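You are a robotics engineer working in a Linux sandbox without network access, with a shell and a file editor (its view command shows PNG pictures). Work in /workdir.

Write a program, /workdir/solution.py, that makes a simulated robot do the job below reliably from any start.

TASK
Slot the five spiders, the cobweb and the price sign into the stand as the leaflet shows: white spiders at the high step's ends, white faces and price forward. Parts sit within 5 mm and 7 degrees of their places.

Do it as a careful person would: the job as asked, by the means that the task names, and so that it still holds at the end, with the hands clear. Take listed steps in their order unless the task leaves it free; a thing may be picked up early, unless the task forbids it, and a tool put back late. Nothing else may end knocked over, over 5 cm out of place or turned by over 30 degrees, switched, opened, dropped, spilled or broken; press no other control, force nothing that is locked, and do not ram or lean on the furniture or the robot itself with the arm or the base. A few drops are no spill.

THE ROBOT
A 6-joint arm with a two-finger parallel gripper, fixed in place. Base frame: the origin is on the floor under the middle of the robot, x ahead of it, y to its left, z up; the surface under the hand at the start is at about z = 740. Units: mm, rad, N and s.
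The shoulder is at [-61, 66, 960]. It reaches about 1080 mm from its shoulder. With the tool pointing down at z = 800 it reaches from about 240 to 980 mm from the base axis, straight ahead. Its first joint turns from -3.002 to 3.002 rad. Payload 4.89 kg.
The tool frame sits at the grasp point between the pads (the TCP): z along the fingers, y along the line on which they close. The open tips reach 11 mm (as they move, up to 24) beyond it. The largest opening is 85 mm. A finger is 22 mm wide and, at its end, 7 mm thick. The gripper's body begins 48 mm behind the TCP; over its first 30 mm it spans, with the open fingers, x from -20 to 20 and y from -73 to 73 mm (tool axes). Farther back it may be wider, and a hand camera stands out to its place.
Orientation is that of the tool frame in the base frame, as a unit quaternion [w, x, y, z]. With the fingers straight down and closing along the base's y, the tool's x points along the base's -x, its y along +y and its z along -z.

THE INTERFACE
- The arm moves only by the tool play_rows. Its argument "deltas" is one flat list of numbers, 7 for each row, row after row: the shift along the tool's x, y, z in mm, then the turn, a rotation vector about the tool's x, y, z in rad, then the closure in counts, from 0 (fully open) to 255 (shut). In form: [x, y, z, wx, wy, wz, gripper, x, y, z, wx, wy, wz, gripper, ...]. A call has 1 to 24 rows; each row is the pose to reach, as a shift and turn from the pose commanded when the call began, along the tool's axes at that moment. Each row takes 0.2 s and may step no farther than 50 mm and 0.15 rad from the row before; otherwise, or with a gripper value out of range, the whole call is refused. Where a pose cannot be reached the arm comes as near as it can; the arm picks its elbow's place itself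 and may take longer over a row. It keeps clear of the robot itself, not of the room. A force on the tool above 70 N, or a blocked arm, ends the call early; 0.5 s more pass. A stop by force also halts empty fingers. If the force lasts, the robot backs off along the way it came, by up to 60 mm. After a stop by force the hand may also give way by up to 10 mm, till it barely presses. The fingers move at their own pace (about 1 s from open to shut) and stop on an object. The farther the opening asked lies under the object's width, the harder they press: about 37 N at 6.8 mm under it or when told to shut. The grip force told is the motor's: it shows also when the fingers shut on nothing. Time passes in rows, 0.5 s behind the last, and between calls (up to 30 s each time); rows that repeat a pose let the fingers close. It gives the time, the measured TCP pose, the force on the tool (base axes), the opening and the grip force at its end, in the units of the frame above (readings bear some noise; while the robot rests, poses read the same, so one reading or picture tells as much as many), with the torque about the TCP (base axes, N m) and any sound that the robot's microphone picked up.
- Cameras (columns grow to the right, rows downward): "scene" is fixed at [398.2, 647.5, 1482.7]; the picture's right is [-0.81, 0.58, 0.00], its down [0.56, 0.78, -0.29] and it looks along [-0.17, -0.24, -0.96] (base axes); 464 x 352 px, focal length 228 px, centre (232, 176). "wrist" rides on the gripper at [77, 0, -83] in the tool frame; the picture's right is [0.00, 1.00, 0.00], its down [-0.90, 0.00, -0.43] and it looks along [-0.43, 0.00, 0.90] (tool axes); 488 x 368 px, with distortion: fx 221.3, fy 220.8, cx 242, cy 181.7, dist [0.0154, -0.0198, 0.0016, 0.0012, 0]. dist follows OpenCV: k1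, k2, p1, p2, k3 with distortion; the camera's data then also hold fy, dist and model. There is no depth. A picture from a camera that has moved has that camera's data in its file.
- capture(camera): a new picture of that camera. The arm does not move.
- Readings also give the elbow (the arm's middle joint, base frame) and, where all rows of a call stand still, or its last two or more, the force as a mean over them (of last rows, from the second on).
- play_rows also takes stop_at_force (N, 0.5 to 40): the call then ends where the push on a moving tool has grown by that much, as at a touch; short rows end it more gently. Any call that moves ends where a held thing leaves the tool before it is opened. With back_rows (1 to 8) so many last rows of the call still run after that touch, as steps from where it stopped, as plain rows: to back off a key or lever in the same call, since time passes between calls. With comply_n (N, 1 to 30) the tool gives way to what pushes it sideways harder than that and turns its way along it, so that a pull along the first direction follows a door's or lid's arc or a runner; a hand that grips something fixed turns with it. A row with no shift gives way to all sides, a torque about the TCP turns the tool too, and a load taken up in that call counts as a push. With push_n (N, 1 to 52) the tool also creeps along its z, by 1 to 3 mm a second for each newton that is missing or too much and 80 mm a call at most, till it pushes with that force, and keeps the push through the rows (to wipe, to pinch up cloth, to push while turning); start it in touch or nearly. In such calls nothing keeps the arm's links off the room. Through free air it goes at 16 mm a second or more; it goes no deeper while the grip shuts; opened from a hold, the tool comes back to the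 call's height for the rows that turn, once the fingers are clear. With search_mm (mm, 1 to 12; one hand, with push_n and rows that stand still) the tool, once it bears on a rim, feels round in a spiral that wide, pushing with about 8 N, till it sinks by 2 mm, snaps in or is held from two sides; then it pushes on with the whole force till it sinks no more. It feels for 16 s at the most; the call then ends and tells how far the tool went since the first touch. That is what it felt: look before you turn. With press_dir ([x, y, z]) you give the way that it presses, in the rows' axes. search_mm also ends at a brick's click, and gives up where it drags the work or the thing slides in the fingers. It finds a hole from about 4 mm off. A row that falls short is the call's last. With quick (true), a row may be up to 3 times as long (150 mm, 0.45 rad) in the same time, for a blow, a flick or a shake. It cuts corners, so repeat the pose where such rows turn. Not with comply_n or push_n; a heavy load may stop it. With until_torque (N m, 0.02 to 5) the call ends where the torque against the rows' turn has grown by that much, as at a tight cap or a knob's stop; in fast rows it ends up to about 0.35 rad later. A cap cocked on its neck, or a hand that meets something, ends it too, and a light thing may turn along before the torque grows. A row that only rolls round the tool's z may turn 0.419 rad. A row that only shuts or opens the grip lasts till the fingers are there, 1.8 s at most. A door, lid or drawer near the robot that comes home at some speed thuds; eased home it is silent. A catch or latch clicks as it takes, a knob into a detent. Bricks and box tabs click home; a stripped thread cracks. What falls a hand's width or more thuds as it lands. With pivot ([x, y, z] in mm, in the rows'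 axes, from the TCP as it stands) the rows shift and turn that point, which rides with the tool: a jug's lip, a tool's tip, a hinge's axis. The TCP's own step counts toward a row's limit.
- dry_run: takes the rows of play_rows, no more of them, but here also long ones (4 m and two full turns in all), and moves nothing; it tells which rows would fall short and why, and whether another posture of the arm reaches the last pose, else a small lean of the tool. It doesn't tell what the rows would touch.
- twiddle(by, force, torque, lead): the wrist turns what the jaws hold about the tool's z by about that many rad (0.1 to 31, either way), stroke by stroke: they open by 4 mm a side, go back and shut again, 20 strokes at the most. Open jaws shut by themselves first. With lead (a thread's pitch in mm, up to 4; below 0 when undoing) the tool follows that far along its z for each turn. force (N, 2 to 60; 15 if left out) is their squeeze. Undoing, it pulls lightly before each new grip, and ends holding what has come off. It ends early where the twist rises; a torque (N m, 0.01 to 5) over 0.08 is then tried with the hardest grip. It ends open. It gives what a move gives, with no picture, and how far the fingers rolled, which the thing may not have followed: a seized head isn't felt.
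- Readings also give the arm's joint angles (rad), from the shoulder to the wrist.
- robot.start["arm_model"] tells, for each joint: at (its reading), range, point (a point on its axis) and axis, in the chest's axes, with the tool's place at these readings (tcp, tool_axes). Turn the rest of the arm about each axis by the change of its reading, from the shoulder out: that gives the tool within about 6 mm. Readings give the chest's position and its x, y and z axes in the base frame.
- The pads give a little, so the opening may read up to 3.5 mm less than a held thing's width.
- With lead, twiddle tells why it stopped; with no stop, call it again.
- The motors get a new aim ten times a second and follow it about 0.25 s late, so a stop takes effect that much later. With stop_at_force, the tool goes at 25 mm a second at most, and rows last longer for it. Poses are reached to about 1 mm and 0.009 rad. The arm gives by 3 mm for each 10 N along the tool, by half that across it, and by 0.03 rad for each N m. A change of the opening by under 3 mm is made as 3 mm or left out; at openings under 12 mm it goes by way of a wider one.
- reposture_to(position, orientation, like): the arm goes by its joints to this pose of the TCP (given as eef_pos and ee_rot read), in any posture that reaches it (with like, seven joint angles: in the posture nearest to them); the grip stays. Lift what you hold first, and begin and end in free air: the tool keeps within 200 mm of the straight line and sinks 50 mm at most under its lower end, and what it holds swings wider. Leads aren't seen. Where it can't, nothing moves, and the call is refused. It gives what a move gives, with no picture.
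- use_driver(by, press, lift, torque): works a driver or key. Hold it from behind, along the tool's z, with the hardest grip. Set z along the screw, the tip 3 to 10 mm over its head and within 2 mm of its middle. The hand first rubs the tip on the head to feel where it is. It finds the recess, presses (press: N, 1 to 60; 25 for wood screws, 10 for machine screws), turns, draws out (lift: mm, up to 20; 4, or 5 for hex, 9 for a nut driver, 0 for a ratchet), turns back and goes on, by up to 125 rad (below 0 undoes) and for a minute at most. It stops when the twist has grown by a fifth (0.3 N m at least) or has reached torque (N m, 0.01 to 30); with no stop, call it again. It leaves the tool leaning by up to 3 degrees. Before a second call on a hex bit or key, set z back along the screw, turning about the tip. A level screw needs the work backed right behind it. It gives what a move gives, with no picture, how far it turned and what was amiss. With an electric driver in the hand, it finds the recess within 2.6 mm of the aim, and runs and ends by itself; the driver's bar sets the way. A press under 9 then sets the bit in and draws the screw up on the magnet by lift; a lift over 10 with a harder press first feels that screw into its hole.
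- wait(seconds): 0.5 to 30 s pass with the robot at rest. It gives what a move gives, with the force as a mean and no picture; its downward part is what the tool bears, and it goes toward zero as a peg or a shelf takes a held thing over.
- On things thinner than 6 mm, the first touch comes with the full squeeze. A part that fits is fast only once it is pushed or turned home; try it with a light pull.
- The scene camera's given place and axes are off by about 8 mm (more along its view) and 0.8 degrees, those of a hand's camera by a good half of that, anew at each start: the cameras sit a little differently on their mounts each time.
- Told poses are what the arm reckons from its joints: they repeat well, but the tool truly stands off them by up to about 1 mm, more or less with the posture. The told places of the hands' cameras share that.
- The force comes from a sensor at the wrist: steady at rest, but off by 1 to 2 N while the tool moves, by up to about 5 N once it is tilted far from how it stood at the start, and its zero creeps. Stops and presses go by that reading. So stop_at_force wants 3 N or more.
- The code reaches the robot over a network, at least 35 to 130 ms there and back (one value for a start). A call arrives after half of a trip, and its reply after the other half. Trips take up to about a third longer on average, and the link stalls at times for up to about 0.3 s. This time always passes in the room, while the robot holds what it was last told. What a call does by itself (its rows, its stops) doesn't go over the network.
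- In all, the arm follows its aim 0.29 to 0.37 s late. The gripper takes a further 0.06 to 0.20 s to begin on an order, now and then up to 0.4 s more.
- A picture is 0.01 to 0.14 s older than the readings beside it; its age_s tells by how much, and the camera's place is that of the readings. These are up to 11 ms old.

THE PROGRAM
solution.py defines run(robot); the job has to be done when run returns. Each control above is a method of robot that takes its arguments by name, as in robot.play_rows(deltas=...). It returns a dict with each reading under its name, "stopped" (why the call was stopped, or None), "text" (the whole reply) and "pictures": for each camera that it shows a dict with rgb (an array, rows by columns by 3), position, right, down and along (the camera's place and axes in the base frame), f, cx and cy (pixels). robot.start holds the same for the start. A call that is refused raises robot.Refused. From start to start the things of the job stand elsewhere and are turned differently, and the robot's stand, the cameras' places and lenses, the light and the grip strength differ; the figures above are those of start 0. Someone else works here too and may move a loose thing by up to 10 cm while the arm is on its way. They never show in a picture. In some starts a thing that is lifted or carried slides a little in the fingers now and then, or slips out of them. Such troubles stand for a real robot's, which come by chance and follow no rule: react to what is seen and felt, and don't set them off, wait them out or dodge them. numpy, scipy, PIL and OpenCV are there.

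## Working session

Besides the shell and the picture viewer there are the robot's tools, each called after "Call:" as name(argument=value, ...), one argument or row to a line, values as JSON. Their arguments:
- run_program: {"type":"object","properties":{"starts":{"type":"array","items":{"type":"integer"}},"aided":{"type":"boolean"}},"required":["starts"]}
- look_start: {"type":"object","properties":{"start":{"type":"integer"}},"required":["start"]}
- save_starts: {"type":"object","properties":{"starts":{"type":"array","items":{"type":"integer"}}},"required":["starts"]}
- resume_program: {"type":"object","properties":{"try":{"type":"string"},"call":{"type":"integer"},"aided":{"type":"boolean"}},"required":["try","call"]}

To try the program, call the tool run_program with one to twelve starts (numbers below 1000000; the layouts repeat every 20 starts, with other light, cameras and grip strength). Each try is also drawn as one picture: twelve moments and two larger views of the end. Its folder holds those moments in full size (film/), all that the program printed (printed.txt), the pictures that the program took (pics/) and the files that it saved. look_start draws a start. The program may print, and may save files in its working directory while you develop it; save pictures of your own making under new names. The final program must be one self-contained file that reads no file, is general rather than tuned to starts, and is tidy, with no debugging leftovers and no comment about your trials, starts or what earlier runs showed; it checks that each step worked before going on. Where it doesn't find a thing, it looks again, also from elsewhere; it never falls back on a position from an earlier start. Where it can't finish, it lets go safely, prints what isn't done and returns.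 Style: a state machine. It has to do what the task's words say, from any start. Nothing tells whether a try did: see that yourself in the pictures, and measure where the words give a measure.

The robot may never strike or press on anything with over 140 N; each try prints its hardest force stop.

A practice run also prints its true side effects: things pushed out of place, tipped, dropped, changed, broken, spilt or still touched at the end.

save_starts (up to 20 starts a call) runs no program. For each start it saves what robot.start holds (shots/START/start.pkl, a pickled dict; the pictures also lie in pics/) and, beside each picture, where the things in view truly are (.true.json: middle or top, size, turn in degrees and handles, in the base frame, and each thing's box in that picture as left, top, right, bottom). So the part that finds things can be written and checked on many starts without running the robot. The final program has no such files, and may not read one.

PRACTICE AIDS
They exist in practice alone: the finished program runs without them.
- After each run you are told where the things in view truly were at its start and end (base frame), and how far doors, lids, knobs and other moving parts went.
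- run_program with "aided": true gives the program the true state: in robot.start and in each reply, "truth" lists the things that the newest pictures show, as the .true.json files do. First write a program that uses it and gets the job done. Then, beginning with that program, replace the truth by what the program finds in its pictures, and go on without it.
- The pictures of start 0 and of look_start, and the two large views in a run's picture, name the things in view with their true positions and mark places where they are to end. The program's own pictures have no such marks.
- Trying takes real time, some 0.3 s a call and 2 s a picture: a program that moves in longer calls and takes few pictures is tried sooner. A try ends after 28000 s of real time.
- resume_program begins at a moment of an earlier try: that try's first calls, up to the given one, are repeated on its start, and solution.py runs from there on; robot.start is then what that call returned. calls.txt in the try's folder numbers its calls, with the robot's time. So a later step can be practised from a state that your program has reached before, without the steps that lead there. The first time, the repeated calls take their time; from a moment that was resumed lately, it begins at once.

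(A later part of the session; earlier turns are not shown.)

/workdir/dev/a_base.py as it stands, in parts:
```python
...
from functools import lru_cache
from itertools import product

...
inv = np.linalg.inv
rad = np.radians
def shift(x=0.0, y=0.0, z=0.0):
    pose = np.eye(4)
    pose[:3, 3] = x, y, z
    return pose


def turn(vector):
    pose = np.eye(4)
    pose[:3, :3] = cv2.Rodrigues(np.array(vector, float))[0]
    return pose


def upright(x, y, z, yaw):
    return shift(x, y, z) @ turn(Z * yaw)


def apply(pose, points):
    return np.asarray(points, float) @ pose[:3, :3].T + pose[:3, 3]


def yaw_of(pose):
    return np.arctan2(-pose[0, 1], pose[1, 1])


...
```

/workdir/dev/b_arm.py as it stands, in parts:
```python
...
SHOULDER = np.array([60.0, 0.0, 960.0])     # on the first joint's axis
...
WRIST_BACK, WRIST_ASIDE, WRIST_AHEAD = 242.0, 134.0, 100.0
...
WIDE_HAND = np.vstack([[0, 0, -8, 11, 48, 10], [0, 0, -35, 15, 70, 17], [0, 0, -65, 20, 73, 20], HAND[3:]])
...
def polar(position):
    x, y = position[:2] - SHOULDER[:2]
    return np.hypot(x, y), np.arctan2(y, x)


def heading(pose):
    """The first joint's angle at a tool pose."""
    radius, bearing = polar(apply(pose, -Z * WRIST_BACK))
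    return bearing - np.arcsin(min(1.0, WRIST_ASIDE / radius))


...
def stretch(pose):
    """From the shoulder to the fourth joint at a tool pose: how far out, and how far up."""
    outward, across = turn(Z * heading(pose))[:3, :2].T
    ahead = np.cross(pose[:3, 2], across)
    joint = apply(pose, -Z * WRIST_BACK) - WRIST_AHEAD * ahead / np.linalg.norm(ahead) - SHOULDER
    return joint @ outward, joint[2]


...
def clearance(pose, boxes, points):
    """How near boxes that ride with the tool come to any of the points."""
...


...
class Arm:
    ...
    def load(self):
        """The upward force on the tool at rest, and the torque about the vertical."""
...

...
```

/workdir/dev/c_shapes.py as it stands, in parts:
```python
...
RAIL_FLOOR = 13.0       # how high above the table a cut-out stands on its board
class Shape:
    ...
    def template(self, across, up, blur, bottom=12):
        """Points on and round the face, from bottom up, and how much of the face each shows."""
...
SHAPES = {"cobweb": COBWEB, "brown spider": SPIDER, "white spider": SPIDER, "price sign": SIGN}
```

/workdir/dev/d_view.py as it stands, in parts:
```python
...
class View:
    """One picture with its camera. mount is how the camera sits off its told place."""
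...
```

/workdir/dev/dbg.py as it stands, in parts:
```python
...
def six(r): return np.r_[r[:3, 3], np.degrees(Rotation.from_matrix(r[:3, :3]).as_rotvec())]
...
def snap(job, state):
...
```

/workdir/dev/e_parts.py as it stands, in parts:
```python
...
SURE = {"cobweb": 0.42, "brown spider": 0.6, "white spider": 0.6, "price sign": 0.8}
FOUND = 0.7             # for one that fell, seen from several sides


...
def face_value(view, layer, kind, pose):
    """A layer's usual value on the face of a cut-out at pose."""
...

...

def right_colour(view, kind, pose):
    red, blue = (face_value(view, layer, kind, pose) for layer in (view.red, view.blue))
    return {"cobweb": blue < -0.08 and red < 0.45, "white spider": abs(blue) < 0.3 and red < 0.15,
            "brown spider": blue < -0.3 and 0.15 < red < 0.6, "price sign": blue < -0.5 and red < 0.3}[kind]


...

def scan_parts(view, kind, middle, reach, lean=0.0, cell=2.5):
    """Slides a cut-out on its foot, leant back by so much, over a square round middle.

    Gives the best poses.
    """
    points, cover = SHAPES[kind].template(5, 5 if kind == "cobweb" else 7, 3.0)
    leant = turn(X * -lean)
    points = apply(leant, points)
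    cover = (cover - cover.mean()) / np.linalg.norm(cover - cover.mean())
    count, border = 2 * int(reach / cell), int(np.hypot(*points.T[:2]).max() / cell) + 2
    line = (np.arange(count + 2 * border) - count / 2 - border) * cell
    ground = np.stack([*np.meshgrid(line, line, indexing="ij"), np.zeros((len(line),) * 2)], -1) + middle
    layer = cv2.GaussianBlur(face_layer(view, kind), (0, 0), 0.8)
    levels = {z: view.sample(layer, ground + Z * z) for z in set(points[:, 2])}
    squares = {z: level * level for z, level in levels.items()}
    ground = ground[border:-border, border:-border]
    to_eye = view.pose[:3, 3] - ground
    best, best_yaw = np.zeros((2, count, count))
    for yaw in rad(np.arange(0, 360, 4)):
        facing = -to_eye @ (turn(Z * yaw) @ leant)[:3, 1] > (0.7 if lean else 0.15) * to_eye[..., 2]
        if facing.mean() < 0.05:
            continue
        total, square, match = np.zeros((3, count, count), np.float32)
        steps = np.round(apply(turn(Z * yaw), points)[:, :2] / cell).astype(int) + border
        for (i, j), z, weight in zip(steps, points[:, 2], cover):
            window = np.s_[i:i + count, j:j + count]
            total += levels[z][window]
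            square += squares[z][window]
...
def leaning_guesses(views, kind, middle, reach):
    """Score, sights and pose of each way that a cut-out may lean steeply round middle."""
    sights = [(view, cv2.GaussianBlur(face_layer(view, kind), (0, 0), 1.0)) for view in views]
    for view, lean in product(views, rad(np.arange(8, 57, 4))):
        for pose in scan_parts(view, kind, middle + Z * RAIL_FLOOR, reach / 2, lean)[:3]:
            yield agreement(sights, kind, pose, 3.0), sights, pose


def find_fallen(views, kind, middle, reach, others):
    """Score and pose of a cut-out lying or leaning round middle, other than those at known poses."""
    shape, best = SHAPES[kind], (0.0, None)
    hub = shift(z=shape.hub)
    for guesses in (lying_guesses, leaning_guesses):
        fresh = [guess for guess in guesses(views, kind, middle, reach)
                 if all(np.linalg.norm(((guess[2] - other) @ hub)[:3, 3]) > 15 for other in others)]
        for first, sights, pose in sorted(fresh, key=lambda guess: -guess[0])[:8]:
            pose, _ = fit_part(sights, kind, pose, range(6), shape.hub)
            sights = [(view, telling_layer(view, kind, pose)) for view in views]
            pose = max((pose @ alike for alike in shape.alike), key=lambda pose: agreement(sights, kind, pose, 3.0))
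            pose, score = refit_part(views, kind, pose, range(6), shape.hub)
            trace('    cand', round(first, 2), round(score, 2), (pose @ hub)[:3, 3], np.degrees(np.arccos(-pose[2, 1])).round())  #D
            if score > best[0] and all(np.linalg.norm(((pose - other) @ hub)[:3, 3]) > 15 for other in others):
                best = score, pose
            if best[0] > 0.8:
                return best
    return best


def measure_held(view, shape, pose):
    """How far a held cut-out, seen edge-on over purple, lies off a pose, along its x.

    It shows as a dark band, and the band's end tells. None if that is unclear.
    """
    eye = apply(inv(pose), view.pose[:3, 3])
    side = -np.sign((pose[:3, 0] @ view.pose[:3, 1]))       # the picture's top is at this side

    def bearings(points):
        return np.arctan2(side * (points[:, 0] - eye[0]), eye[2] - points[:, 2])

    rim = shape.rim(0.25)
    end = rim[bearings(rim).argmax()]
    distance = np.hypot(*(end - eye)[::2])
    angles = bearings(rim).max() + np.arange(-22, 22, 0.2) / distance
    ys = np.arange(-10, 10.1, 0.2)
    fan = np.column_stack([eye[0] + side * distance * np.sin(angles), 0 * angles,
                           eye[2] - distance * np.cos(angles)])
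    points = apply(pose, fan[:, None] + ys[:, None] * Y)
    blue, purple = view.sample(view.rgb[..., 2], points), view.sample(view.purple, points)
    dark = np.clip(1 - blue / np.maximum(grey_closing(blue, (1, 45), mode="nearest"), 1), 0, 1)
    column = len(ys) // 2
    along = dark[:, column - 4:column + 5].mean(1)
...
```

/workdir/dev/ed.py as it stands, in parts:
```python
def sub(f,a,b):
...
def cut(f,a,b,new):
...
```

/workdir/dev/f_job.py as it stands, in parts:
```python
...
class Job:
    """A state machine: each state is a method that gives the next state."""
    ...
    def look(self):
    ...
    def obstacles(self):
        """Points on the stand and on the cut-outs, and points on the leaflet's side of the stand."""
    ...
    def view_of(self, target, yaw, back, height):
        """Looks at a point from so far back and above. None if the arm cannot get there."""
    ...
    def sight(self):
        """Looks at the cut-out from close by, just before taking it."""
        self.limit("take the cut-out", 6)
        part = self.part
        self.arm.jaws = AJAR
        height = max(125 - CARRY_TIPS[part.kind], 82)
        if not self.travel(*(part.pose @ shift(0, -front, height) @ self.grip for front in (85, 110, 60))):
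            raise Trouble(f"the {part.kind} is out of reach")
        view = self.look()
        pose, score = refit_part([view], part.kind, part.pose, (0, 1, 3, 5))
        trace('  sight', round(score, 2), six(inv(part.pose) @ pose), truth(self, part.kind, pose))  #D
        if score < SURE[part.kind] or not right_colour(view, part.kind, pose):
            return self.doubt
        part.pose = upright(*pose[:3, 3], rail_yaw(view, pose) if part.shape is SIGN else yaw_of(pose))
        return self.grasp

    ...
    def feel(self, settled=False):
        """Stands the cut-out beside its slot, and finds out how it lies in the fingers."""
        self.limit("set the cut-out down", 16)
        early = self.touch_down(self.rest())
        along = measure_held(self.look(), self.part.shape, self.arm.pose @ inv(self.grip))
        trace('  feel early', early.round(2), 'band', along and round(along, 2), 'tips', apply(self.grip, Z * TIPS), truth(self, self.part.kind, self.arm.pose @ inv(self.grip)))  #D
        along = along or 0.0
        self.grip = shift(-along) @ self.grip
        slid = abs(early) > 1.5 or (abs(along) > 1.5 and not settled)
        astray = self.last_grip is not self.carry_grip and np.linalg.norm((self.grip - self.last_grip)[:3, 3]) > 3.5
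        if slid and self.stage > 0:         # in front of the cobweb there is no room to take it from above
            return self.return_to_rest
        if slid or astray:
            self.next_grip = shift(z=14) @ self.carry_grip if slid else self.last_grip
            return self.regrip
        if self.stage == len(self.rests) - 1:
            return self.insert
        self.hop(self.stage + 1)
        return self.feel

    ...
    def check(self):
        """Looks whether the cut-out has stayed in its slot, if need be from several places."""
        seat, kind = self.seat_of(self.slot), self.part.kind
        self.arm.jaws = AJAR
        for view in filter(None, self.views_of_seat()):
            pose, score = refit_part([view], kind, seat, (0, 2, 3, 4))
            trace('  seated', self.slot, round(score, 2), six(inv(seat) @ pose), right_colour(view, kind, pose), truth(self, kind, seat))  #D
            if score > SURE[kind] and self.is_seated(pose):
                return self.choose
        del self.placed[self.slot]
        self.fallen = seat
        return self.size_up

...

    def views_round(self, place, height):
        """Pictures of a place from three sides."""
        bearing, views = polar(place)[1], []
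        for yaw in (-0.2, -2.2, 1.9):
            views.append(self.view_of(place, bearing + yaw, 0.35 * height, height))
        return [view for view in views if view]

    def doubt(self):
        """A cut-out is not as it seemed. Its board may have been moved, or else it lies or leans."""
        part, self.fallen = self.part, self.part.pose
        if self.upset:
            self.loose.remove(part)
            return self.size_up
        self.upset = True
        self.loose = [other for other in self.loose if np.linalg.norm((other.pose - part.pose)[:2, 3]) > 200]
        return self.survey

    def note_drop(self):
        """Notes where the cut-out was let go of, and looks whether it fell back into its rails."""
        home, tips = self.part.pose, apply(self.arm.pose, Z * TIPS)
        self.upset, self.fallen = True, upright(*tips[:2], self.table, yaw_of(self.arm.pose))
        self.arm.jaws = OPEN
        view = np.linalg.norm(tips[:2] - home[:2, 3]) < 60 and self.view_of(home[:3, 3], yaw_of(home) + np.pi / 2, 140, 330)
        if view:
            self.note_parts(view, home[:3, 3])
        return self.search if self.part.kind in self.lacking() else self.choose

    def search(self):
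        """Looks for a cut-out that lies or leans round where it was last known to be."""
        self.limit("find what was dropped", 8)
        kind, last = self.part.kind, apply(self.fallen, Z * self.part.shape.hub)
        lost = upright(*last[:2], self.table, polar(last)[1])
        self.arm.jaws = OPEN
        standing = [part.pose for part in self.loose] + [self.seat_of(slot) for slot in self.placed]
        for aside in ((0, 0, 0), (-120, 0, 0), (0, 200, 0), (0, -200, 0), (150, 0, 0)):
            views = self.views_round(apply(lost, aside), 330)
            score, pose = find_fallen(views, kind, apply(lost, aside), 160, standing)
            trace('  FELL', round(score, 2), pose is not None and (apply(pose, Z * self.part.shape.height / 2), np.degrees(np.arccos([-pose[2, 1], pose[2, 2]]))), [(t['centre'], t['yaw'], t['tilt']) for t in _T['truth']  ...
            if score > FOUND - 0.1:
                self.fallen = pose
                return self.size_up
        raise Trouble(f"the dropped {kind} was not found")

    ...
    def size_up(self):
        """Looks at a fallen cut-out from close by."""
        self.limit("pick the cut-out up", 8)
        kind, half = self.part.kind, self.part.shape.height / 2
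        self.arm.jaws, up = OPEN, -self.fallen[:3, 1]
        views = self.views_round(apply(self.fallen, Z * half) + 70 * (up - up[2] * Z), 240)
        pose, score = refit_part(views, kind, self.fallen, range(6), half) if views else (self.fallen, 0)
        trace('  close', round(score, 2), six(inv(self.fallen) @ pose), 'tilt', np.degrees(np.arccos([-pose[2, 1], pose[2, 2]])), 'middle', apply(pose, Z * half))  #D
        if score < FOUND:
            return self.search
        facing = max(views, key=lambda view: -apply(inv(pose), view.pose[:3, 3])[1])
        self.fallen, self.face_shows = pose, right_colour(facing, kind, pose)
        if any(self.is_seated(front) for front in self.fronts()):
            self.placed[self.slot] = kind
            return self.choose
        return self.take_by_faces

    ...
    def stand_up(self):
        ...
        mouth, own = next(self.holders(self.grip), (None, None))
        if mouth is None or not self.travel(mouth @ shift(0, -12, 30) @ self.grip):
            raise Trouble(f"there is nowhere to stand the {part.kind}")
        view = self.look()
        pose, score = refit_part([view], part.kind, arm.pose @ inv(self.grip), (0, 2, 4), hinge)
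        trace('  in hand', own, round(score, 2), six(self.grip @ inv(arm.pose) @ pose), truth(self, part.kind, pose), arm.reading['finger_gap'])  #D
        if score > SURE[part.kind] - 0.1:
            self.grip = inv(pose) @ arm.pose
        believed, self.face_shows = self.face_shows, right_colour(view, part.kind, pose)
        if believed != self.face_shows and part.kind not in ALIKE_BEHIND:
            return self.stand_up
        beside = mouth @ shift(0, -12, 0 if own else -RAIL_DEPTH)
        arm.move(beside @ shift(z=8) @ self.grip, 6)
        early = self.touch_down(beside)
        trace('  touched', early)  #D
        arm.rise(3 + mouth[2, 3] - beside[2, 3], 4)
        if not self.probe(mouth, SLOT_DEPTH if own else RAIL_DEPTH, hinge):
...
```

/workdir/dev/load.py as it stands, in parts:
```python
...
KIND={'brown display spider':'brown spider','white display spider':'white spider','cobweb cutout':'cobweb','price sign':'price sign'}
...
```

```bash
cd /workdir/runs; grep -H "^DROP" 03[458]_*/log.txt | cut -c1-120; cat ../dev/st.sh ../dev/rs.sh ../dev/res.sh ../dev/ed.py ../dev/load.py
```

```text
034_start29/log.txt:DROP price sign check 676.0 moved [-137.97  208.96  131.93]
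034_start30/log.txt:DROP brown spider regrip 284.1 moved [ 160.2  -300.62   51.  ]
034_start30/log.txt:DROP brown spider insert 1304.9 moved [-85.71 304.89  49.41]
034_start34/log.txt:DROP brown spider check 314.2 moved [-109.8   184.75  198.92]
034_start34/log.txt:DROP brown spider back_off 1028.5 moved [167.57 534.28 153.29]
034_start35/log.txt:DROP brown spider regrip 263.1 moved [-342.94  227.43   51.  ]
034_start38/log.txt:DROP white spider carry 298.3 moved [ 0.15 -0.67 92.8 ]
034_start38/log.txt:DROP brown spider carry 476.4 moved [-104.17   77.57  164.  ]
034_start38/log.txt:DROP brown spider lay_down 1063.5 moved [-274.53  279.27  251.2 ]
034_start39/log.txt:DROP brown spider regrip 181.3 moved [-316.64  265.33   51.  ]
034_start39/log.txt:DROP price sign check 1204.2 moved [-163.74  206.57  132.62]
034_start39/log.txt:DROP price sign stand_up 1306.9 moved [-186.63  241.77  116.45]
035_start28/log.txt:DROP brown spider carry 196.6 moved [ -0.18  -0.08 112.5 ]
035_start34/log.txt:DROP white spider carry 319.7 moved [ 66.19  -2.8  149.  ]
035_start38/log.txt:DROP white spider carry 299.2 moved [-0.03 -0.14 97.7 ]
038_start60/log.txt:DROP brown spider carry 514.5 moved [-40.16 156.25 162.5 ]
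038_start67/log.txt:DROP brown spider carry 193.0 moved [ -0.26  -0.17 180.7 ]
038_start76/log.txt:DROP brown spider carry 360.1 moved [ 18.05 -31.41 148.1 ]
038_start76/log.txt:DROP brown spider carry 395.4 moved [  0.31  -0.26 141.  ]
038_start76/log.txt:DROP brown spider pinch 481.7 moved [-14.4  -15.46   7.54]
038_start76/log.txt:DROP brown spider stand_up 702.0 moved [  15.21 -192.24  149.2 ]
038_start76/log.txt:DROP brown spider lay_down 806.4 moved [ 101.7  -287.79  162.52]
038_start77/log.txt:DROP brown spider carry 204.1 moved [ 324.77 -268.66  170.9 ]
038_start77/log.txt:DROP brown spider stand_up 422.6 moved [ 196.51 -286.14  181.81]
cd /workdir; for d in runs/$1_start*; do echo == $d; grep -h 'DROP\|FELL\|SKIP\|TROUBLE\|return_to_rest\|GRASP\|!!' $d/log.txt | uniq | cut -c1-${W:-200} | head -${N:-12}; echo -n 'early: '; grep 'feel early' $d/log.txt | awk '{printf "%.0f ", $3}' | cut -c1-120; echo -n ' pull: ';  grep '  pull' $d/log.txt | awk '{printf "%.1f ", $2}';  echo picks $(grep -c '> carry' $d/log.txt) pecks $(grep -c peck $d/log.txt) placed $(grep -c released $d/log.txt) checks $(grep -c seated $d/log.txt) noroute $(grep -c 'no route' $d/log.txt); done
# short recovery log
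cd /workdir/runs; for d in "$@"; do echo "=== $d"; grep 'DROP\|FELL\|SKIP\|TROUBLE\|pinched\|in hand\|!!\|GRASP\|TOP\|propped\|seated\|peck'"$X" $d/log.txt | sed 's/array//g; s/np.float64//g; s/  */ /g; s/from \[.*//; s/moved.*//; s/^ peck.*/p/; s/^ seated \([0-9]\) \([0-9.]*\).*/ seated \1 \2/; s/^ pinched \([0-9.]*\).*/ pinched \1/; s/^ FELL \([0-9.]*\) .*\]))/ FELL \1/; s/^ in hand \(.*\) \[.*\] T\(.*\) h .*/ hand \1\2/;s/| ee_rot.*joint angles/ j/; s/| elbow[^|]*|//; s/| joints allow.*//' | cut -c1-${W:-200} | tr '\n' ';' | sed 's/DROP/\nDROP/g; s/p;/p/g'; echo; done
# usage: res.sh run_folder call [extra files]
cd /workdir/dev
python -c "
import base64,sys
print('_RESUME = (%d, %r)' % (int('$2'), base64.b64encode(open('../runs/$1/s%03d.pkl' % int('$2'),'rb').read()).decode()))" > /tmp/res.py
sh mk.sh "/tmp/res.py $3 $4"
def sub(f,a,b):
    s=open(f).read(); assert s.count(a)==1,(f,a,s.count(a)); open(f,'w').write(s.replace(a,b))
def cut(f,a,b,new):
    s=open(f).read(); assert s.count(a)==1,(f,a,s.count(a)); i=s.index(a); j=s.index(b,i); open(f,'w').write(s[:i]+new+s[j:])
J='f_job.py'
import pickle,time,sys,json,glob
exec(''.join(open(f).read() for f in ['a_base.py','b_arm.py','c_shapes.py','d_view.py','e_parts.py','f_job.py']))
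trace=print
np.set_printoptions(suppress=True,precision=2,linewidth=200)
L=lambda s,n: pickle.load(open(f'../runs/009_start{s}/{n}.pkl','rb'))
KIND={'brown display spider':'brown spider','white display spider':'white spider','cobweb cutout':'cobweb','price sign':'price sign'}
def tpose(t,z=753): return upright(*t['centre'][:2], z, rad(t['yaw']))
def six(r): return np.r_[r[:3, 3], np.degrees(Rotation.from_matrix(r[:3, :3]).as_rotvec())]
def rect(v,P,xr=(-75,75),zr=(-5,110),res=0.25,y=-1.5):
    xs,zs=np.meshgrid(np.arange(*xr,res),np.arange(zr[1],zr[0],-res))
    uv=v.project(apply(P,np.stack([xs,0*xs+y,zs],-1))).astype(np.float32)
    return cv2.remap(np.clip(v.rgb-8,0,255).astype(np.uint8),uv[...,0],uv[...,1],cv2.INTER_CUBIC)
def overlay(im,shape,xr=(-75,75),zr=(-5,110),res=0.25):
    im=np.ascontiguousarray(im); cs,_=cv2.findContours(shape.mask,cv2.RETR_LIST,cv2.CHAIN_APPROX_NONE)
    for c in cs:
        p=c[:,0]/4+[shape.LEFT,shape.BOTTOM]; q=np.column_stack([(p[:,0]-xr[0])/res,(zr[1]-p[:,1])/res])
        cv2.polylines(im,[np.int32(np.round(q))],True,(0,255,255),1)
    return im
```

```bash
cd /workdir/dev; cat t_search.py; grep -n "FELL\|DROP\|\[v0\|> search\|> note_drop\|> size_up" ../runs/037_start47/log.txt | cut -c1-220 | sed -n 1,90p | grep -A6 "DROP" | head -70
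```

```text
import os; os.environ['OMP_NUM_THREADS']=os.environ['OPENBLAS_NUM_THREADS']='1'
exec(open('load.py').read())
import re,multiprocessing as mp
cv2.setNumThreads(1); trace=lambda *a:None
def cases():
    out=[]
    for d in sorted(glob.glob('../runs/03[7-9]_*')+glob.glob('../runs/04*')):
        if not os.path.exists(d+'/log.txt'): continue
        vs=[]; first=False; seen=set()
        for l in open(d+'/log.txt'):
            if l.startswith('>'): vs=[]; first=l.startswith('> search')
            if l.startswith('  [v'): vs.append(d+'/'+l.strip()[1:-1]+'.pkl')
            if l.startswith('  home'): vs=[]
            if l.startswith('  FELL') and first:
                first=False
                m=re.findall(r'\(\[([-\d.]+), ([-\d.]+), ([-\d.]+)\], [-\d.]+, (\d+)\)',l)
                if len(m)==1 and vs and m[0] not in seen:
                    seen.add(m[0]); out.append((vs,np.array(m[0][:3],float),int(m[0][3]),float(l.split()[1])))
    return out
def one(c):
    vs,t,tilt,old=c; D=[pickle.load(open(f,'rb')) for f in vs]; V=[View(d['pic'],d['mount']) for d in D]; d=D[0]; kind=d['kind']
    others=[p for k,p in d['loose']]+[d['stand']@shift(*SLOTS[s]-Z*SLOT_DEPTH) for s in d['placed']]
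    mid=V[0].on_level(V[0].centre,740.5)[0]
    t0=time.time(); s,p=find_fallen(V,kind,mid,160,others)
    e=np.linalg.norm(apply(p,Z*SHAPES[kind].height/2)-t) if p is not None else 999
    return '%s %s tilt %d off %.0f n%d old %.2f new %.2f err %.0f %.0fs'%(vs[0][8:],kind[:3],tilt,np.linalg.norm((mid-t)[:2]),len(V),old,s,e,time.time()-t0), s>0.6 and e<12
if __name__=='__main__':
    C=cases(); hard=[c for c in C if c[3]<0.8 or 60<c[2]<120]
    C=C if 'all' in sys.argv else hard
    with mp.Pool(os.cpu_count()) as P: R=P.map(one,C,1)
    for (s,ok),c in zip(R,C):
        if 'all' not in sys.argv or not ok: print('ok ' if ok else 'BAD',s)
    print(sum(r[1] for r in R),len(R))
31:DROP cobweb carry 141.4 moved [ 11.52 -19.2  155.73]
32:> search 0 t 141.4 call 64
33:  [v013]
35:  [v014]
36:  [v015]
37:  [v016]
54:  FELL 0.27 (array([174.86, 639.08, 821.75]), array([51.81, 38.3 ])) [([69.0, 807.0, 756.0], -75.0, 170)] from [235.65 798.6  752.63]
--
116:DROP brown spider carry 364.1 moved [  1.03   3.05 145.29]
117:> search 1 t 364.1 call 139
118:  [v027]
120:  [v028]
121:  [v029]
122:  [v030]
124:  FELL 0.97 (array([ 89.45, 684.35, 754.93]), array([ 3.25, 92.21])) [([88.0, 684.0, 756.0], -84.0, 177)] from [160.56 706.28 752.64]
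--
159:DROP white spider carry 525.5 moved [  0.1    0.22 122.2 ]
160:> search 2 t 525.5 call 229
161:  [v038]
163:  [v039]
164:  [v040]
165:  [v041]
182:  FELL 0.39 (array([728.05,  50.04, 747.48]), array([ 41.85, 109.24])) [] from [665.75 225.98 752.64]
```

```bash
cd /workdir/dev; cp -r /workdir/dev /workdir/tmp/dev_0145; cat > /tmp/e1.py <<'E'
from ed import *
P='e_parts.py'
sub(P,'''def scan_parts(view, kind, middle, reach, lean=0.0, cell=2.5):
    """Slides a cut-out on its foot, leant back by so much, over a square round middle.

    Gives the best poses.
    """
    points, cover = SHAPES[kind].template(5, 5 if kind == "cobweb" else 7, 3.0)
    leant = turn(X * -lean)
    points = apply(leant, points)
''','''def scan_parts(view, kind, middle, reach, lean=0.0, roll=0.0, cell=2.5):
    """Slides a cut-out on its edge, leant back and rolled aside by so much, over a square round middle.

    Gives the best poses.
    """
    points, cover = SHAPES[kind].template(5, 5 if kind == "cobweb" else 7, 3.0)
    leant = turn(X * -lean) @ turn(Y * roll)
    leant[2, 3] = -apply(leant, SHAPES[kind].outline[:, [0, 0, 1]] * [1, 0, 1])[:, 2].min()
    points = apply(leant, points)
    points[:, 2] = points[:, 2].round()
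''')
sub(P,"(0.7 if lean else 0.15)","(0.15 + 0.6 * lean)")
sub(P,'''    for view, lean in product(views, rad(np.arange(8, 57, 4))):
        for pose in scan_parts(view, kind, middle + Z * RAIL_FLOOR, reach / 2, lean)[:3]:
''','''    ways = [*product(range(8, 57, 4), [0]), *product((0, 16), (-45, -30, -15, 15, 30, 45))]
    for view, (lean, roll) in product(views, rad(ways)):
        for pose in scan_parts(view, kind, middle + Z * RAIL_FLOOR, reach / 2, lean, roll)[:3]:
''')
sub(P,"def measure_held(view, shape, pose):","def measure_held(view, shape, pose, reach):")
sub(P,"np.arange(-22, 22, 0.2)","np.arange(-reach, reach, 0.2)")
sub(P,"It shows as a dark band, and the band's end tells. None if that is unclear.","It shows as a dark band, and the band's end tells. None if no clear end is within reach.")
sub(J,'''        along = measure_held(self.look(), self.part.shape, self.arm.pose @ inv(self.grip))
''','''        held = self.look(), self.part.shape, self.arm.pose @ inv(self.grip)
        along = measure_held(*held, 22) or measure_held(*held, 34)
''')
E
python /tmp/e1.py
python - <<'E'
s=open('/workdir/dev/t_search.py').read()
s=s.replace("if len(m)==1 and vs and m[0] not in seen:","if len(m)==1 and vs and m[0] not in seen and len(vs)>=3:")
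s=s.replace("vs,t,tilt,old=c; D=","vs,t,tilt,old=c; vs=vs[-3:]; D=")
s=s.replace("    t0=time.time();","    if np.linalg.norm((mid-t)[:2])>150: return 'far '+vs[0],True\n    t0=time.time();")
s=s.replace("if 'all' not in sys.argv or not ok: print","if not s.startswith('far') and ('all' not in sys.argv or not ok): print")
open('/workdir/dev/t_search.py','w').write(s)
E
time timeout 570 python t_search.py
```

```text
ok  037_start40/v066.pkl whi tilt 158 off 139 n3 old 0.37 new 0.95 err 1 10s
ok  037_start40/v110.pkl bro tilt 6 off 5 n3 old 0.75 new 0.75 err 2 45s
ok  037_start40/v137.pkl pri tilt 75 off 27 n3 old 0.75 new 0.75 err 2 30s
ok  037_start41/v047.pkl whi tilt 119 off 66 n3 old 0.87 new 0.87 err 1 10s
ok  037_start41/v113.pkl pri tilt 62 off 4 n3 old 0.75 new 0.75 err 3 27s
ok  037_start47/v020.pkl cob tilt 170 off 30 n3 old 0.27 new 0.74 err 2 71s
ok  037_start51/v056.pkl bro tilt 0 off 139 n3 old 0.60 new 0.93 err 1 9s
ok  037_start53/v061.pkl whi tilt 108 off 37 n3 old 0.78 new 0.78 err 2 48s
ok  037_start53/v085.pkl bro tilt 84 off 10 n3 old 0.76 new 0.76 err 3 51s
ok  037_start53/v122.pkl pri tilt 71 off 11 n3 old 0.87 new 0.87 err 6 6s
ok  039_start82/v047.pkl bro tilt 115 off 76 n3 old 0.95 new 0.95 err 1 10s
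ok  039_start84/v018.pkl bro tilt 116 off 20 n3 old 0.91 new 0.91 err 1 9s
BAD 039_start86/v053.pkl whi tilt 97 off 139 n3 old 0.34 new 0.37 err 364 46s
ok  039_start88/v018.pkl bro tilt 67 off 50 n3 old 0.94 new 0.94 err 2 11s
BAD 039_start90/v087.pkl bro tilt 104 off 41 n3 old 0.61 new 0.61 err 20 47s
22 24Traceback (most recent call last):
  File "/tmp/e1.py", line 1, in <module>
    from ed import *
ModuleNotFoundError: No module named 'ed'

real	3m51.180s
user	7m6.970s
sys	0m1.510s
```

```bash
cd /workdir/dev; PYTHONPATH=. python /tmp/e1.py; sed -i 's/vs=vs\[-3:\]/vs=vs[:3]/' t_search.py; time timeout 575 python t_search.py
```

```text
ok  037_start40/v110.pkl bro tilt 6 off 5 n3 old 0.75 new 0.75 err 2 71s
BAD 037_start40/v117.pkl bro tilt 6 off 1 n3 old 0.50 new 0.50 err 3 70s
ok  037_start40/v137.pkl pri tilt 75 off 27 n3 old 0.75 new 0.79 err 3 33s
ok  037_start41/v047.pkl whi tilt 119 off 66 n3 old 0.87 new 0.87 err 1 9s
ok  037_start41/v113.pkl pri tilt 62 off 4 n3 old 0.75 new 0.75 err 3 33s
ok  037_start53/v061.pkl whi tilt 108 off 37 n3 old 0.78 new 0.78 err 2 71s
ok  037_start53/v085.pkl bro tilt 84 off 10 n3 old 0.76 new 0.76 err 3 67s
ok  037_start53/v122.pkl pri tilt 71 off 11 n3 old 0.87 new 0.87 err 6 5s
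BAD 039_start82/v014.pkl cob tilt 119 off 14 n3 old 0.30 new 0.57 err 2 142s
ok  039_start82/v047.pkl bro tilt 115 off 76 n3 old 0.95 new 0.95 err 1 10s
ok  039_start84/v018.pkl bro tilt 116 off 20 n3 old 0.91 new 0.91 err 1 9s
BAD 039_start86/v041.pkl whi tilt 97 off 29 n3 old 0.34 new 0.34 err 87 81s
ok  039_start88/v018.pkl bro tilt 67 off 50 n3 old 0.94 new 0.94 err 2 11s
BAD 039_start90/v087.pkl bro tilt 104 off 41 n3 old 0.61 new 0.61 err 20 80s
20 24
real	6m14.337s
user	11m23.211s
sys	0m1.591s
```

```bash
cd /workdir/runs; python - <<'E'
import glob,re
for d in sorted(glob.glob('03[4-9]_*')):
    kind='';out=[]
    for l in open(d+'/log.txt'):
        if l.startswith('  chose'): kind=l.split()[1][:3]
        if l.startswith('  FELL'): out.append('F'+l.split()[1])
        if l.startswith('  close'): out.append(kind+l.split()[1])
    if out: print(d,' '.join(out)[:260])
E
```

```text
034_start29 F0.94 pri0.89
034_start30 F0.35 F0.4 F0.37 F0.29 F0.3 F0.3 F0.36 F0.4 F0.36 F0.7 bro0.75 F0.98 bro0.98 F0.98 bro0.98 F0.98 bro0.98 F0.98 bro0.98 F0.98 bro0.98 F0.98 bro0.98 F0.98 bro0.98 F0.98 bro0.98 F0.98 bro0.98 F0.98 bro0.98 F0.98 bro0.98 F0.98 bro0.98 F0.98 bro0.98 F0.98 bro0.98 F
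034_start34 F0.75 bro0.66 F0.39 F0.37 F0.37 F0.33 F0.38 F0.31 F0.35 F0.37 F0.33 F0.38 F0.38
034_start35 F0.94 bro0.94 F0.98 bro0.98
034_start38 F0.97 bro0.98 F0.98 bro0.98 F0.98 bro0.98 F0.98 bro0.98 F0.94 bro0.93 F0.98 bro0.98
034_start39 F0.94 bro0.96 F0.97 bro0.97 F0.94 pri0.91 F0.81 pri0.86 F0.85 pri0.84 F0.76 pri0.82 F0.8 pri0.82 F0.8 pri0.82
036_start34 F0.95 0.95 F0.95 0.95
037_start40 F0.95 cob0.95 F0.94 cob0.9 F0.94 cob0.9 F0.81 bro0.97 F0.95 whi0.95 F0.37 F0.3 F0.95 whi0.96 F0.98 whi0.98 F0.95 bro0.96 F0.87 bro0.86 F0.75 bro0.73 F0.5 F0.57 F0.68 bro0.67 F0.95 bro0.96 F0.75 pri0.66 F0.74 pri0.67 F0.74 pri0.68 F0.76 pri0.66 F0.76 pri0.67 F0
037_start41 F0.87 cob0.93 F0.9 cob0.88 F0.97 bro0.98 F0.87 whi0.91 F0.96 whi0.96 F0.96 bro0.97 F0.97 bro0.97 F0.97 bro0.98 F0.97 bro0.98 F0.75 pri0.76
037_start42 F0.31 F0.28 F0.31 F0.34 F0.0
037_start43 F0.9 cob0.86 F0.82 cob0.86 F0.89 cob0.91 F0.87 cob0.86 F0.94 bro0.95 F0.96 whi0.96 F0.95 whi0.94 F0.96 bro0.96 F0.97 bro0.98 F0.98 pri0.98 F0.98 pri0.98
037_start45 F0.9 cob0.9 F0.91 cob0.92 F0.98 bro0.98 F0.96 whi0.93 F0.96 whi0.94 F0.98 bro0.98 F0.98 pri0.97
037_start47 F0.27 F0.31 F0.74 cob0.73 F0.97 bro0.98 F0.39 F0.33 F0.34 F0.36 F0.39
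037_start51 F0.26 F0.26 F0.33 F0.28 F0.94 cob0 F0.95 cob0 F0.95 cob0 F0.94 cob0 F0.95 cob0 F0.95 cob0 F0.95 cob0 F0.95 cob0 F0.96 bro0.96 F0.6 F0.31 F0.3 F0.93 bro0.98 F0.98 bro0.98 F0.97 whi0.98 F0.98 whi0.98 F0.35 F0.29 F0.84 whi0.98 F0.98 whi0.99 F0.98 whi0.98 F0.98 wh
037_start53 F0.7 cob0.83 F0.98 bro0.98 F0.98 bro0.98 F0.98 whi0.98 F0.93 whi0.95 F0.78 whi0.91 F0.4 F0.32 F0.37 F0.36 F0.33 F0.76 bro0.87 F0.94 bro0.95 F0.95 bro0.95 F0.96 bro0.97 F0.87 pri0.87 F0.97 pri0.96
038_start60 F0.97 bro0.97 F0.97 bro0.97 F0.97 bro0.97 F0.97 bro0.97
038_start74 bro0.49 F0.42 F0.33 F0.32 F0.34 F0.34 F0.42 F0.3 F0.34 F0.34 F0.34 F0.41 F0.33 F0.3 F0.34 F0.35 F0.41 F0.33 F0.3 F0.34 F0.35
038_start76 F0.98 bro0.98 F0.98 bro0.98 F0.98 bro0.98 F0.97 bro0.98 F0.98 bro0.98
038_start77 F0.97 bro0.98 F0.98 bro0.98 F0.94 bro0.97
039_start80 F0.95 whi0.95 F0.95 whi0.96 whi0.32 F0.97 whi0.97 F0.94 bro0.95 F0.94 bro0.95 F0.97 bro0.98 F0.81 bro0.8 F0.83 bro0.81 F0.88 pri0.88 F0.88 pri0.88
039_start82 F0.3 F0.3 F0.35 F0.38 F0.0 bro0.8 bro0.8 bro0.8 bro0.75 F0.98 bro0.98 F0.95 bro0.96 F0.97 whi0.98 F0.97 whi0.98 F0.96 whi0.95 F0.91 whi0.95 F0.65 whi0.66 F0.95 whi0.95 F0.93 whi0.93 F0.94 whi0.95 F0.95 bro0.95 F0.94 bro0.95 F0.91 bro0.92 F0.9 bro0.91 F0.91 bro
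039_start84 F0.91 bro0.94 bro0.5 F0.44 F0.52 F0.31 F0.39 F0.38
039_start86 F0.66 bro0.71 F0.96 whi0.95 F0.34 F0.33 F0.42 F0.36 F0.37 F0.97 bro0.98 F0.96 bro0.95 pri0.81 pri0.8 pri0.79 F0.97 pri0.96
039_start88 F0.94 bro0.96 F0.98 whi0.98 F0.97 whi0.97 F0.96 bro0.97 F0.98 bro0.98 F0.78 pri0.65 F0.67 pri0.71
039_start89 F0.41 F0.32 F0.31 F0.36 F0.39 F0.83 whi0.95
039_start90 F0.97 bro0.98 F0.97 bro0.98 F0.97 bro0.98 F0.97 bro0.98 F0.97 bro0.98 F0.97 whi0.96 F0.94 whi0.94 F0.95 bro0.96 F0.61 bro0.79 F0.96 pri0.97
039_start95 F0.95 bro0.95 F0.95 whi0.95 F0.84 whi0.88 F0.97 whi0.94 F0.94 bro0.95 F0.93 bro0.94 F0.93 bro0.95 F0.93 bro0.95 F0.93 bro0.95 F0.94 bro0.95 F0.95 bro0.96 F0.98 bro0.98 F0.85 pri0.98 F0.97 pri0.98
```

```bash
cd /workdir/dev; cat > t_col.py <<'E'
exec(open('load.py').read())
import re,os
out={}
for d in sorted(glob.glob('../runs/03[4-9]_*')):
    vs=[];last=None
    for l in open(d+'/log.txt'):
        if l.startswith('  [v'): vs.append(d+'/'+l.strip()[1:-1]+'.pkl')
        if l.startswith('>'):
            w=l.split()
            if w[1]=='size_up' and last=='search' and vs:
                s=pickle.load(open(d+'/s%03d.pkl'%int(w[-1]),'rb'))[0]; kind=s['part'][2]['kind']; pose=s['fallen']
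                D=[pickle.load(open(f,'rb')) for f in vs[-3:]]
                T=[t for x in D for t in x['truth'] or [] if KIND.get(t['name'])==kind]
                e=min([np.linalg.norm(apply(pose,Z*SHAPES[kind].height/2)-t['centre']) for t in T]+[999])
                x=max(D,key=lambda x:-apply(inv(pose),x['pic']['position'])[1]); v=View(x['pic'],x['mount'])
                r,b,li=(face_value(v,l_,kind,pose) for l_ in (v.red,v.blue,v.light))
                out.setdefault(kind,[]).append('%s%.2f/%.2f'%('' if e<25 else 'FALSE:',r,b))
            last=w[1]; vs=[]
for k,v in out.items(): print(k,' '.join(sorted(set(v))))
E
python t_col.py
```

```text
Traceback (most recent call last):
  File "/workdir/dev/t_col.py", line 14, in <module>
    e=min([np.linalg.norm(apply(pose,Z*SHAPES[kind].height/2)-t['centre']) for t in T]+[999])
                          ~~~~~^^^^^^^^^^^^^^^^^^^^^^^^^^^^^^
  File "<string>", line 41, in apply
TypeError: 'NoneType' object is not subscriptable
```

```bash
cd /workdir/dev; sed -i "s/pose=s\['fallen'\]$/pose=s['fallen']\n                if pose is None: last=w[1]; continue/" t_col.py; python t_col.py
```

```text
price sign 0.10/-0.73 0.20/-1.02 0.22/-1.04 0.23/-1.08 0.24/-1.10 0.24/-1.12 0.24/-1.15 0.24/-1.18 0.25/-1.01 0.25/-1.05 0.25/-1.09 0.25/-1.10 0.25/-1.17 0.34/-0.65 0.34/-0.66 0.34/-1.00 0.35/-0.67 0.37/-0.64 0.37/-0.66 0.37/-0.85 0.38/-0.66 0.38/-0.89 0.38/-0.91 0.39/-0.89 0.39/-0.91 0.39/-0.94 0.39/-0.97 FALSE:0.21/0.39 FALSE:0.23/0.39 FALSE:0.64/-0.69
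brown spider 0.11/-0.40 0.19/-0.44 0.22/-0.51 0.31/-0.58 0.32/-0.42 0.32/-0.58 0.33/-0.45 0.33/-0.58 0.33/-0.59 0.33/-0.60 0.33/-0.62 0.34/-0.55 0.34/-0.56 0.34/-0.57 0.34/-0.58 0.34/-0.59 0.34/-0.60 0.34/-0.62 0.34/-0.63 0.35/-0.55 0.35/-0.56 0.35/-0.57 0.35/-0.58 0.35/-0.59 0.35/-0.61 0.35/-0.62 0.35/-0.63 0.36/-0.53 0.36/-0.59 0.36/-0.60 0.36/-0.61 0.36/-0.62 0.36/-0.64 0.37/-0.58 0.37/-0.59 0.37/-0.60 0.37/-0.61 0.37/-0.63 0.37/-0.64 0.37/-0.66 0.38/-0.55 0.38/-0.63 0.38/-0.64 0.39/-0.45 0.39/-0.62 0.39/-0.63 0.39/-0.64 0.39/-0.65 0.40/-0.63 0.40/-0.64 0.40/-0.65 0.41/-0.62 0.41/-0.63 0.41/-0.65 0.42/-0.64 0.44/-0.62 FALSE:0.38/-0.64 FALSE:0.40/-0.61
white spider -0.00/-0.04 -0.01/-0.01 -0.01/-0.02 -0.02/-0.03 -0.02/-0.07 -0.03/0.04 -0.11/0.01 0.00/-0.02 0.03/-0.05 0.03/-0.09 0.05/-0.09 0.05/-0.10 0.06/-0.10 0.07/-0.11 0.08/-0.11 0.08/-0.12 0.08/-0.13 0.25/-0.51 0.32/-0.61 0.33/-0.53 0.33/-0.59 0.33/-0.62 0.34/-0.62 0.34/-0.63 0.35/-0.59 0.35/-0.60 0.35/-0.61 0.36/-0.63 0.37/-0.64 0.38/-0.61 0.38/-0.62 0.39/-0.63 0.40/-0.68 0.42/-0.68
cobweb -0.01/-0.00 -0.01/-0.01 -0.01/0.05 -0.02/-0.07 -0.03/-0.00 -0.05/0.01 0.02/-0.12 0.03/-0.06 0.03/-0.11 0.03/-0.14 0.04/-0.14 0.05/-0.15 0.07/-0.15 0.07/-0.17 0.08/-0.13 0.09/-0.15
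```

```bash
cd /workdir/dev; cat > /tmp/e2.py <<'E'
from ed import *
P='e_parts.py'
sub(P,'''FOUND = 0.7             # for one that fell, seen from several sides
''','''FOUND = {"cobweb": 0.48, "brown spider": 0.58, "white spider": 0.58, "price sign": 0.65}    # after a fall
''')
sub(P,'''def right_colour(view, kind, pose):
    red, blue = (face_value(view, layer, kind, pose) for layer in (view.red, view.blue))
''','''def face_tints(views, kind, pose):
    """How red and how blue the face at pose is, in the picture that faces it best."""
    view = min(views, key=lambda view: apply(inv(pose), view.pose[:3, 3])[1])
    return (face_value(view, layer, kind, pose) for layer in (view.red, view.blue))


def right_colour(views, kind, pose):
    red, blue = face_tints(views, kind, pose)
''')
sub(P,"right_colour(view, kind, pose):\n                found","right_colour([view], kind, pose):\n                found")
sub(P,'''    hub = shift(z=shape.hub)
    for guesses in (lying_guesses, leaning_guesses):
        fresh = [guess for guess in guesses(views, kind, middle, reach)
                 if all(np.linalg.norm(((guess[2] - other) @ hub)[:3, 3]) > 15 for other in others)]
        for first, sights, pose in sorted(fresh, key=lambda guess: -guess[0])[:8]:
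''','''
    def possible(pose):
        red, blue = face_tints(views, kind, pose)
        apart = all(np.linalg.norm(apply(pose - other, Z * shape.hub)) > 15 for other in others)
        return apart and red < 0.55 and blue < 0.2      # neither orange cloth nor the stand

    for guesses in (lying_guesses, leaning_guesses):
        ranked = sorted(guesses(views, kind, middle, reach), key=lambda guess: -guess[0])
        for _, sights, pose in islice((guess for guess in ranked if possible(guess[2])), 8):
''')
sub(P,"round(first, 2), round(score, 2), (pose @ hub)[:3, 3],","round(_, 2), round(score, 2), apply(pose, Z * shape.hub),")
sub(P,"if score > best[0] and all(np.linalg.norm(((pose - other) @ hub)[:3, 3]) > 15 for other in others):","if score > best[0] and possible(pose):")
sub('a_base.py',"from itertools import product","from itertools import islice, product")
sub(J,"not right_colour(view, part.kind, pose):","not right_colour([view], part.kind, pose):")
sub(J,"six(inv(seat) @ pose), right_colour(view, kind, pose),","six(inv(seat) @ pose), right_colour([view], kind, pose),")
sub(J,'''        facing = max(views, key=lambda view: -apply(inv(pose), view.pose[:3, 3])[1])
        self.fallen, self.face_shows = pose, right_colour(facing, kind, pose)
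''','''        self.fallen, self.face_shows = pose, right_colour(views, kind, pose)
''')
sub(J,"self.face_shows, right_colour(view, part.kind, pose)","self.face_shows, right_colour([view], part.kind, pose)")
sub(J,"if score < FOUND:","if score < FOUND[kind]:")
sub(J,"if score > FOUND - 0.1:","if score > FOUND[kind]:")
cut(J,"    def views_round(self, place, height):","    def doubt(self):",'''    def views_round(self, place, height):
        """Pictures of a place from above, from three sides."""
        views = [self.view_of(place, polar(place)[1] + yaw, 0.35 * height, height) for yaw in (-0.2, -2.2, 1.9)]
        return list(filter(None, views))

    def views_across(self, place, yaw):
        """Slanting pictures of both faces of what stands at a place, turned by yaw."""
        views = [self.view_of(place, yaw + aside, 210, 290) for aside in (1.1, 2.0, -2.0, -1.1)]
        return list(filter(None, views))

''')
sub(J,"upright(*tips[:2], self.table, yaw_of(self.arm.pose))","upright(*tips[:2], self.table, yaw_of(self.arm.pose @ inv(self.grip)))")
sub(J,'''        for aside in ((0, 0, 0), (-120, 0, 0), (0, 200, 0), (0, -200, 0), (150, 0, 0)):
            views = self.views_round(apply(lost, aside), 330)
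            score, pose = find_fallen(views, kind, apply(lost, aside), 160, standing)
''','''        places = apply(lost, [[0, 0, 0], [0, 0, 0], [-120, 0, 0], [0, 200, 0], [0, -200, 0], [150, 0, 0]])
        for number, place in enumerate(places):
            views = self.views_across(place, yaw_of(self.fallen)) if number == 1 else self.views_round(place, 330)
            score, pose = find_fallen(views, kind, place, 160, standing)
''')
E
PYTHONPATH=. python /tmp/e2.py; grep -n "right_colour" *.py | grep -v "^t_" | cut -c1-150; grep -n "!!" ../runs/037_start40/log.txt ../runs/039_start80/log.txt | cut -c1-700
```

```text
e_parts.py:43:def right_colour(views, kind, pose):
e_parts.py:141:            if score > LIKE_ENOUGH[kind] and right_colour([view], kind, pose):
f_job.py:303:        if score < SURE[part.kind] or not right_colour([view], part.kind, pose):
f_job.py:512:            trace('  seated', self.slot, round(score, 2), six(inv(seat) @ pose), right_colour([view], kind, pose), truth(self, kind, seat
f_job.py:629:        self.fallen, self.face_shows = pose, right_colour(views, kind, pose)
f_job.py:727:        believed, self.face_shows = self.face_shows, right_colour([view], part.kind, pose)
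../runs/037_start40/log.txt:278:  !! clock: 982.6 | eef_pos: [398.6, 549.4, 869.3] | ee_rot: [-0.425, -0.278, 0.851, -0.132] | wrist_force: [-1.4, -0.1, -1.0] | torque: [-0.08, -0.05, 0.2] | finger_gap: 73.2 | gripper_force: 0.1 | joint angles: [0.764, 1.058, 0.0, 0.705, 0.843, 1.454, 0.075] | elbow: [321.9, 261.0, 1169.1] | joints allow a turn about the tool's z of: [2.967, -3.142] | the wrist leant on something, up to 36 N | chest position: [-0.0, 0.1, 960.0] | chest axes: [[1.0, 0.0, 0.0], [0.0, 1.0, 0.0], [0.0, 0.0, 1.0]] | stops so far: 1 | stopped in row 17: the arm was blocked; the commanded pose is now the measured one
../runs/037_start40/log.txt:571:  !! clock: 1891.1 | eef_pos: [398.4, 549.6, 868.5] | ee_rot: [-0.426, -0.278, 0.851, -0.131] | wrist_force: [-2.0, -0.7, -0.6] | torque: [0.02, -0.15, 0.19] | finger_gap: 72.9 | gripper_force: 0.1 | joint angles: [0.764, 1.056, 0.0, 0.707, 0.845, 1.45, 0.073] | elbow: [322.0, 260.8, 1169.0] | joints allow a turn about the tool's z of: [2.967, -3.142] | the wrist leant on something, up to 28 N | chest position: [-0.0, -0.0, 960.0] | chest axes: [[1.0, 0.0, 0.0], [0.0, 1.0, 0.0001], [0.0, -0.0001, 1.0]] | stops so far: 2 | stopped in row 17: the arm was blocked; the commanded pose is now the measured one
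../runs/039_start80/log.txt:419:  !! clock: 1232.5 | eef_pos: [518.5, 463.1, 834.5] | ee_rot: [0.255, 0.118, 0.959, -0.03] | wrist_force: [-0.6, 0.2, 0.7] | torque: [-0.03, 0.04, 0.0] | finger_gap: 72.7 | gripper_force: 0.1 | joint angles: [0.738, 0.586, 0.0, 1.854, 2.749, 1.995, 0.915] | elbow: [228.9, 163.0, 1313.9] | joints allow a turn about the tool's z of: [2.094, -3.84] | the forearm leant on something, up to 46 N | chest position: [-0.0, 0.1, 960.1] | chest axes: [[1.0, 0.0, 0.0], [0.0, 1.0, 0.0], [0.0, 0.0, 1.0]] | hardest press of base, trunk or arm so far: 34 N | stops so far: 1 | stopped in row 18: the arm was blocked (forearm on something outside); the commanded pose is now the 
../runs/039_start80/log.txt:612:  !! clock: 1777.0 | eef_pos: [510.6, 482.0, 859.3] | ee_rot: [0.088, 0.906, -0.212, 0.356] | wrist_force: [-0.9, 1.2, 1.7] | torque: [-0.06, 0.14, -0.06] | finger_gap: 65.2 | gripper_force: 0.0 | joint angles: [0.859, 0.641, 0.0, 1.747, 2.604, 2.295, -1.904] | elbow: [221.0, 196.9, 1301.2] | joints allow a turn about the tool's z of: [4.887, -1.047] | the forearm leant on something, up to 64 N | chest position: [-0.0, 0.1, 960.1] | chest axes: [[1.0, 0.0, 0.0], [0.0, 1.0, 0.0], [0.0, 0.0, 1.0]] | hardest press of base, trunk or arm so far: 48 N | stops so far: 2 | stopped in row 11: the arm was blocked (forearm on something outside); the commanded pose is now
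```

```bash
cd /workdir/dev; cat > t_link.py <<'E'
exec(open('load.py').read())
import re,os
def links(pose):
    outward, across = turn(Z * heading(pose))[:3, :2].T
    out, up = stretch(pose)
    end = SHOULDER + out*outward + up*Z
    return np.array([apply(pose,-Z*WRIST_BACK), end+across*WRIST_ASIDE, end])
class R: start={}
for d in sorted(glob.glob('../runs/03[4-9]_*')):
    L=open(d+'/log.txt').read().split('\n'); snap=None; res=[]
    for i,l in enumerate(L):
        if l.startswith('>'): snap=l.split()
        pose=None
        if l.startswith('  !!') and 'leant' in l:
            p=eval(re.search(r'eef_pos: (\[.*?\])',l)[1]); w,x,y,z=eval(re.search(r'ee_rot: (\[.*?\])',l)[1])
            pose=shift(*p)@turn(Rotation.from_quat([x,y,z,w]).as_rotvec()); tag='HIT'
        if l.startswith('  pinched') and L[i+1].startswith('  [v'):
            pose=pickle.load(open(d+'/'+L[i+1].strip()[1:-1]+'.pkl','rb'))['tool']; tag=''
        if pose is not None:
            s=pickle.load(open(d+'/s%03d.pkl'%int(snap[-1]),'rb'))[0]
            j=Job(R); j.stand=s['stand']; b=j.obstacles()[1]; P=links(pose)
            c=np.linalg.norm(P[:,None]-b,axis=2).min(1)
            if tag or c.min()<70: res.append('%s %s z%s hand %.0f'%(tag,c.round(),P[:,2].round(),clearance(pose,WIDE_HAND,b)))
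            else: res.append('.')
    if res: print(d[8:],' '.join(res))
E
python t_link.py
```

```text
034_start29 .
034_start30 . . . . . . . . . . . . . . . .
034_start35 . .
034_start38 . . . . . .
034_start39 . . . .
036_start34  [83. 77.  8.] z[ 941. 1014. 1014.] hand 14  [44. 43. 79.] z[897. 977. 977.] hand 0
037_start40 . .  [ 60. 148. 188.] z[972. 970. 970.] hand 0 . HIT [ 13. 105.  98.] z[1015. 1095. 1095.] hand 0 . . . . HIT [ 12. 102.  95.] z[1014. 1094. 1094.] hand 0
037_start41  [ 59. 108.  99.] z[ 972. 1002. 1002.] hand 0 . .  [126.  38.  35.] z[889. 977. 977.] hand 48 . . . .
037_start43 . . . . . . . . .
037_start45 . . .  [107. 110.  46.] z[ 953. 1020. 1020.] hand 40 . .
037_start47 .
037_start51 . . . . . . . . . . . . .
037_start53 . . . . . . . . . .
038_start76 .  [137. 152.  32.] z[ 947. 1017. 1017.] hand 53 . . .
038_start77 . . .
039_start80 . . . . . HIT [226. 306. 298.] z[1045. 1014. 1014.] hand 46 .  [ 43. 128. 119.] z[ 944. 1018. 1018.] hand 0 HIT [202. 274. 273.] z[1036. 1015. 1015.] hand 39
039_start82 . . . . . . . . . . . . . . . .
039_start86 . . . . .
039_start88 . . . .
039_start89 .
039_start90 . . . .  [50. 46. 77.] z[ 953. 1017. 1017.] hand 0 . . . .
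039_start95 . . . . . . . . . .
```

```bash
cd /workdir/dev; sed -e 's/j.stand=s\[.stand.\]; b=j.obstacles()\[1\]/j.stand=s["stand"]; j.placed=s["placed"]; b=j.obstacles()[0]/; s/c.min()<70/c.min()<95/' t_link.py > t_link2.py; python t_link2.py | grep "\["
```

```text
034_start30 . . . . . . . . . .  [ 95. 149. 106.] z[971. 994. 994.] hand 32 . . . . .
037_start40 . . . . HIT [327. 313. 343.] z[1015. 1095. 1095.] hand 101 . . . . HIT [314. 315. 325.] z[1014. 1094. 1094.] hand 69
037_start41 . . . . . .  [118.  34.  81.] z[972. 953. 953.] hand 12  [117.  37.  80.] z[970. 952. 952.] hand 2
038_start76 . .  [ 93. 187. 234.] z[931. 994. 994.] hand 14 . .
039_start80 .  [195. 171.  72.] z[1026. 1022. 1022.] hand 23 . . . HIT [149.  65. 123.] z[1045. 1014. 1014.] hand 50 . . HIT [150.  64. 115.] z[1036. 1015. 1015.] hand 68
039_start82 . . . . .  [150.  88. 141.] z[954. 885. 885.] hand 18 . . . . . . . . . .
039_start88  [169. 186.  86.] z[1015.  966.  966.] hand 85 . . .
039_start95 .  [115.  65. 127.] z[916. 979. 979.] hand 39 . . . . . . . .
```

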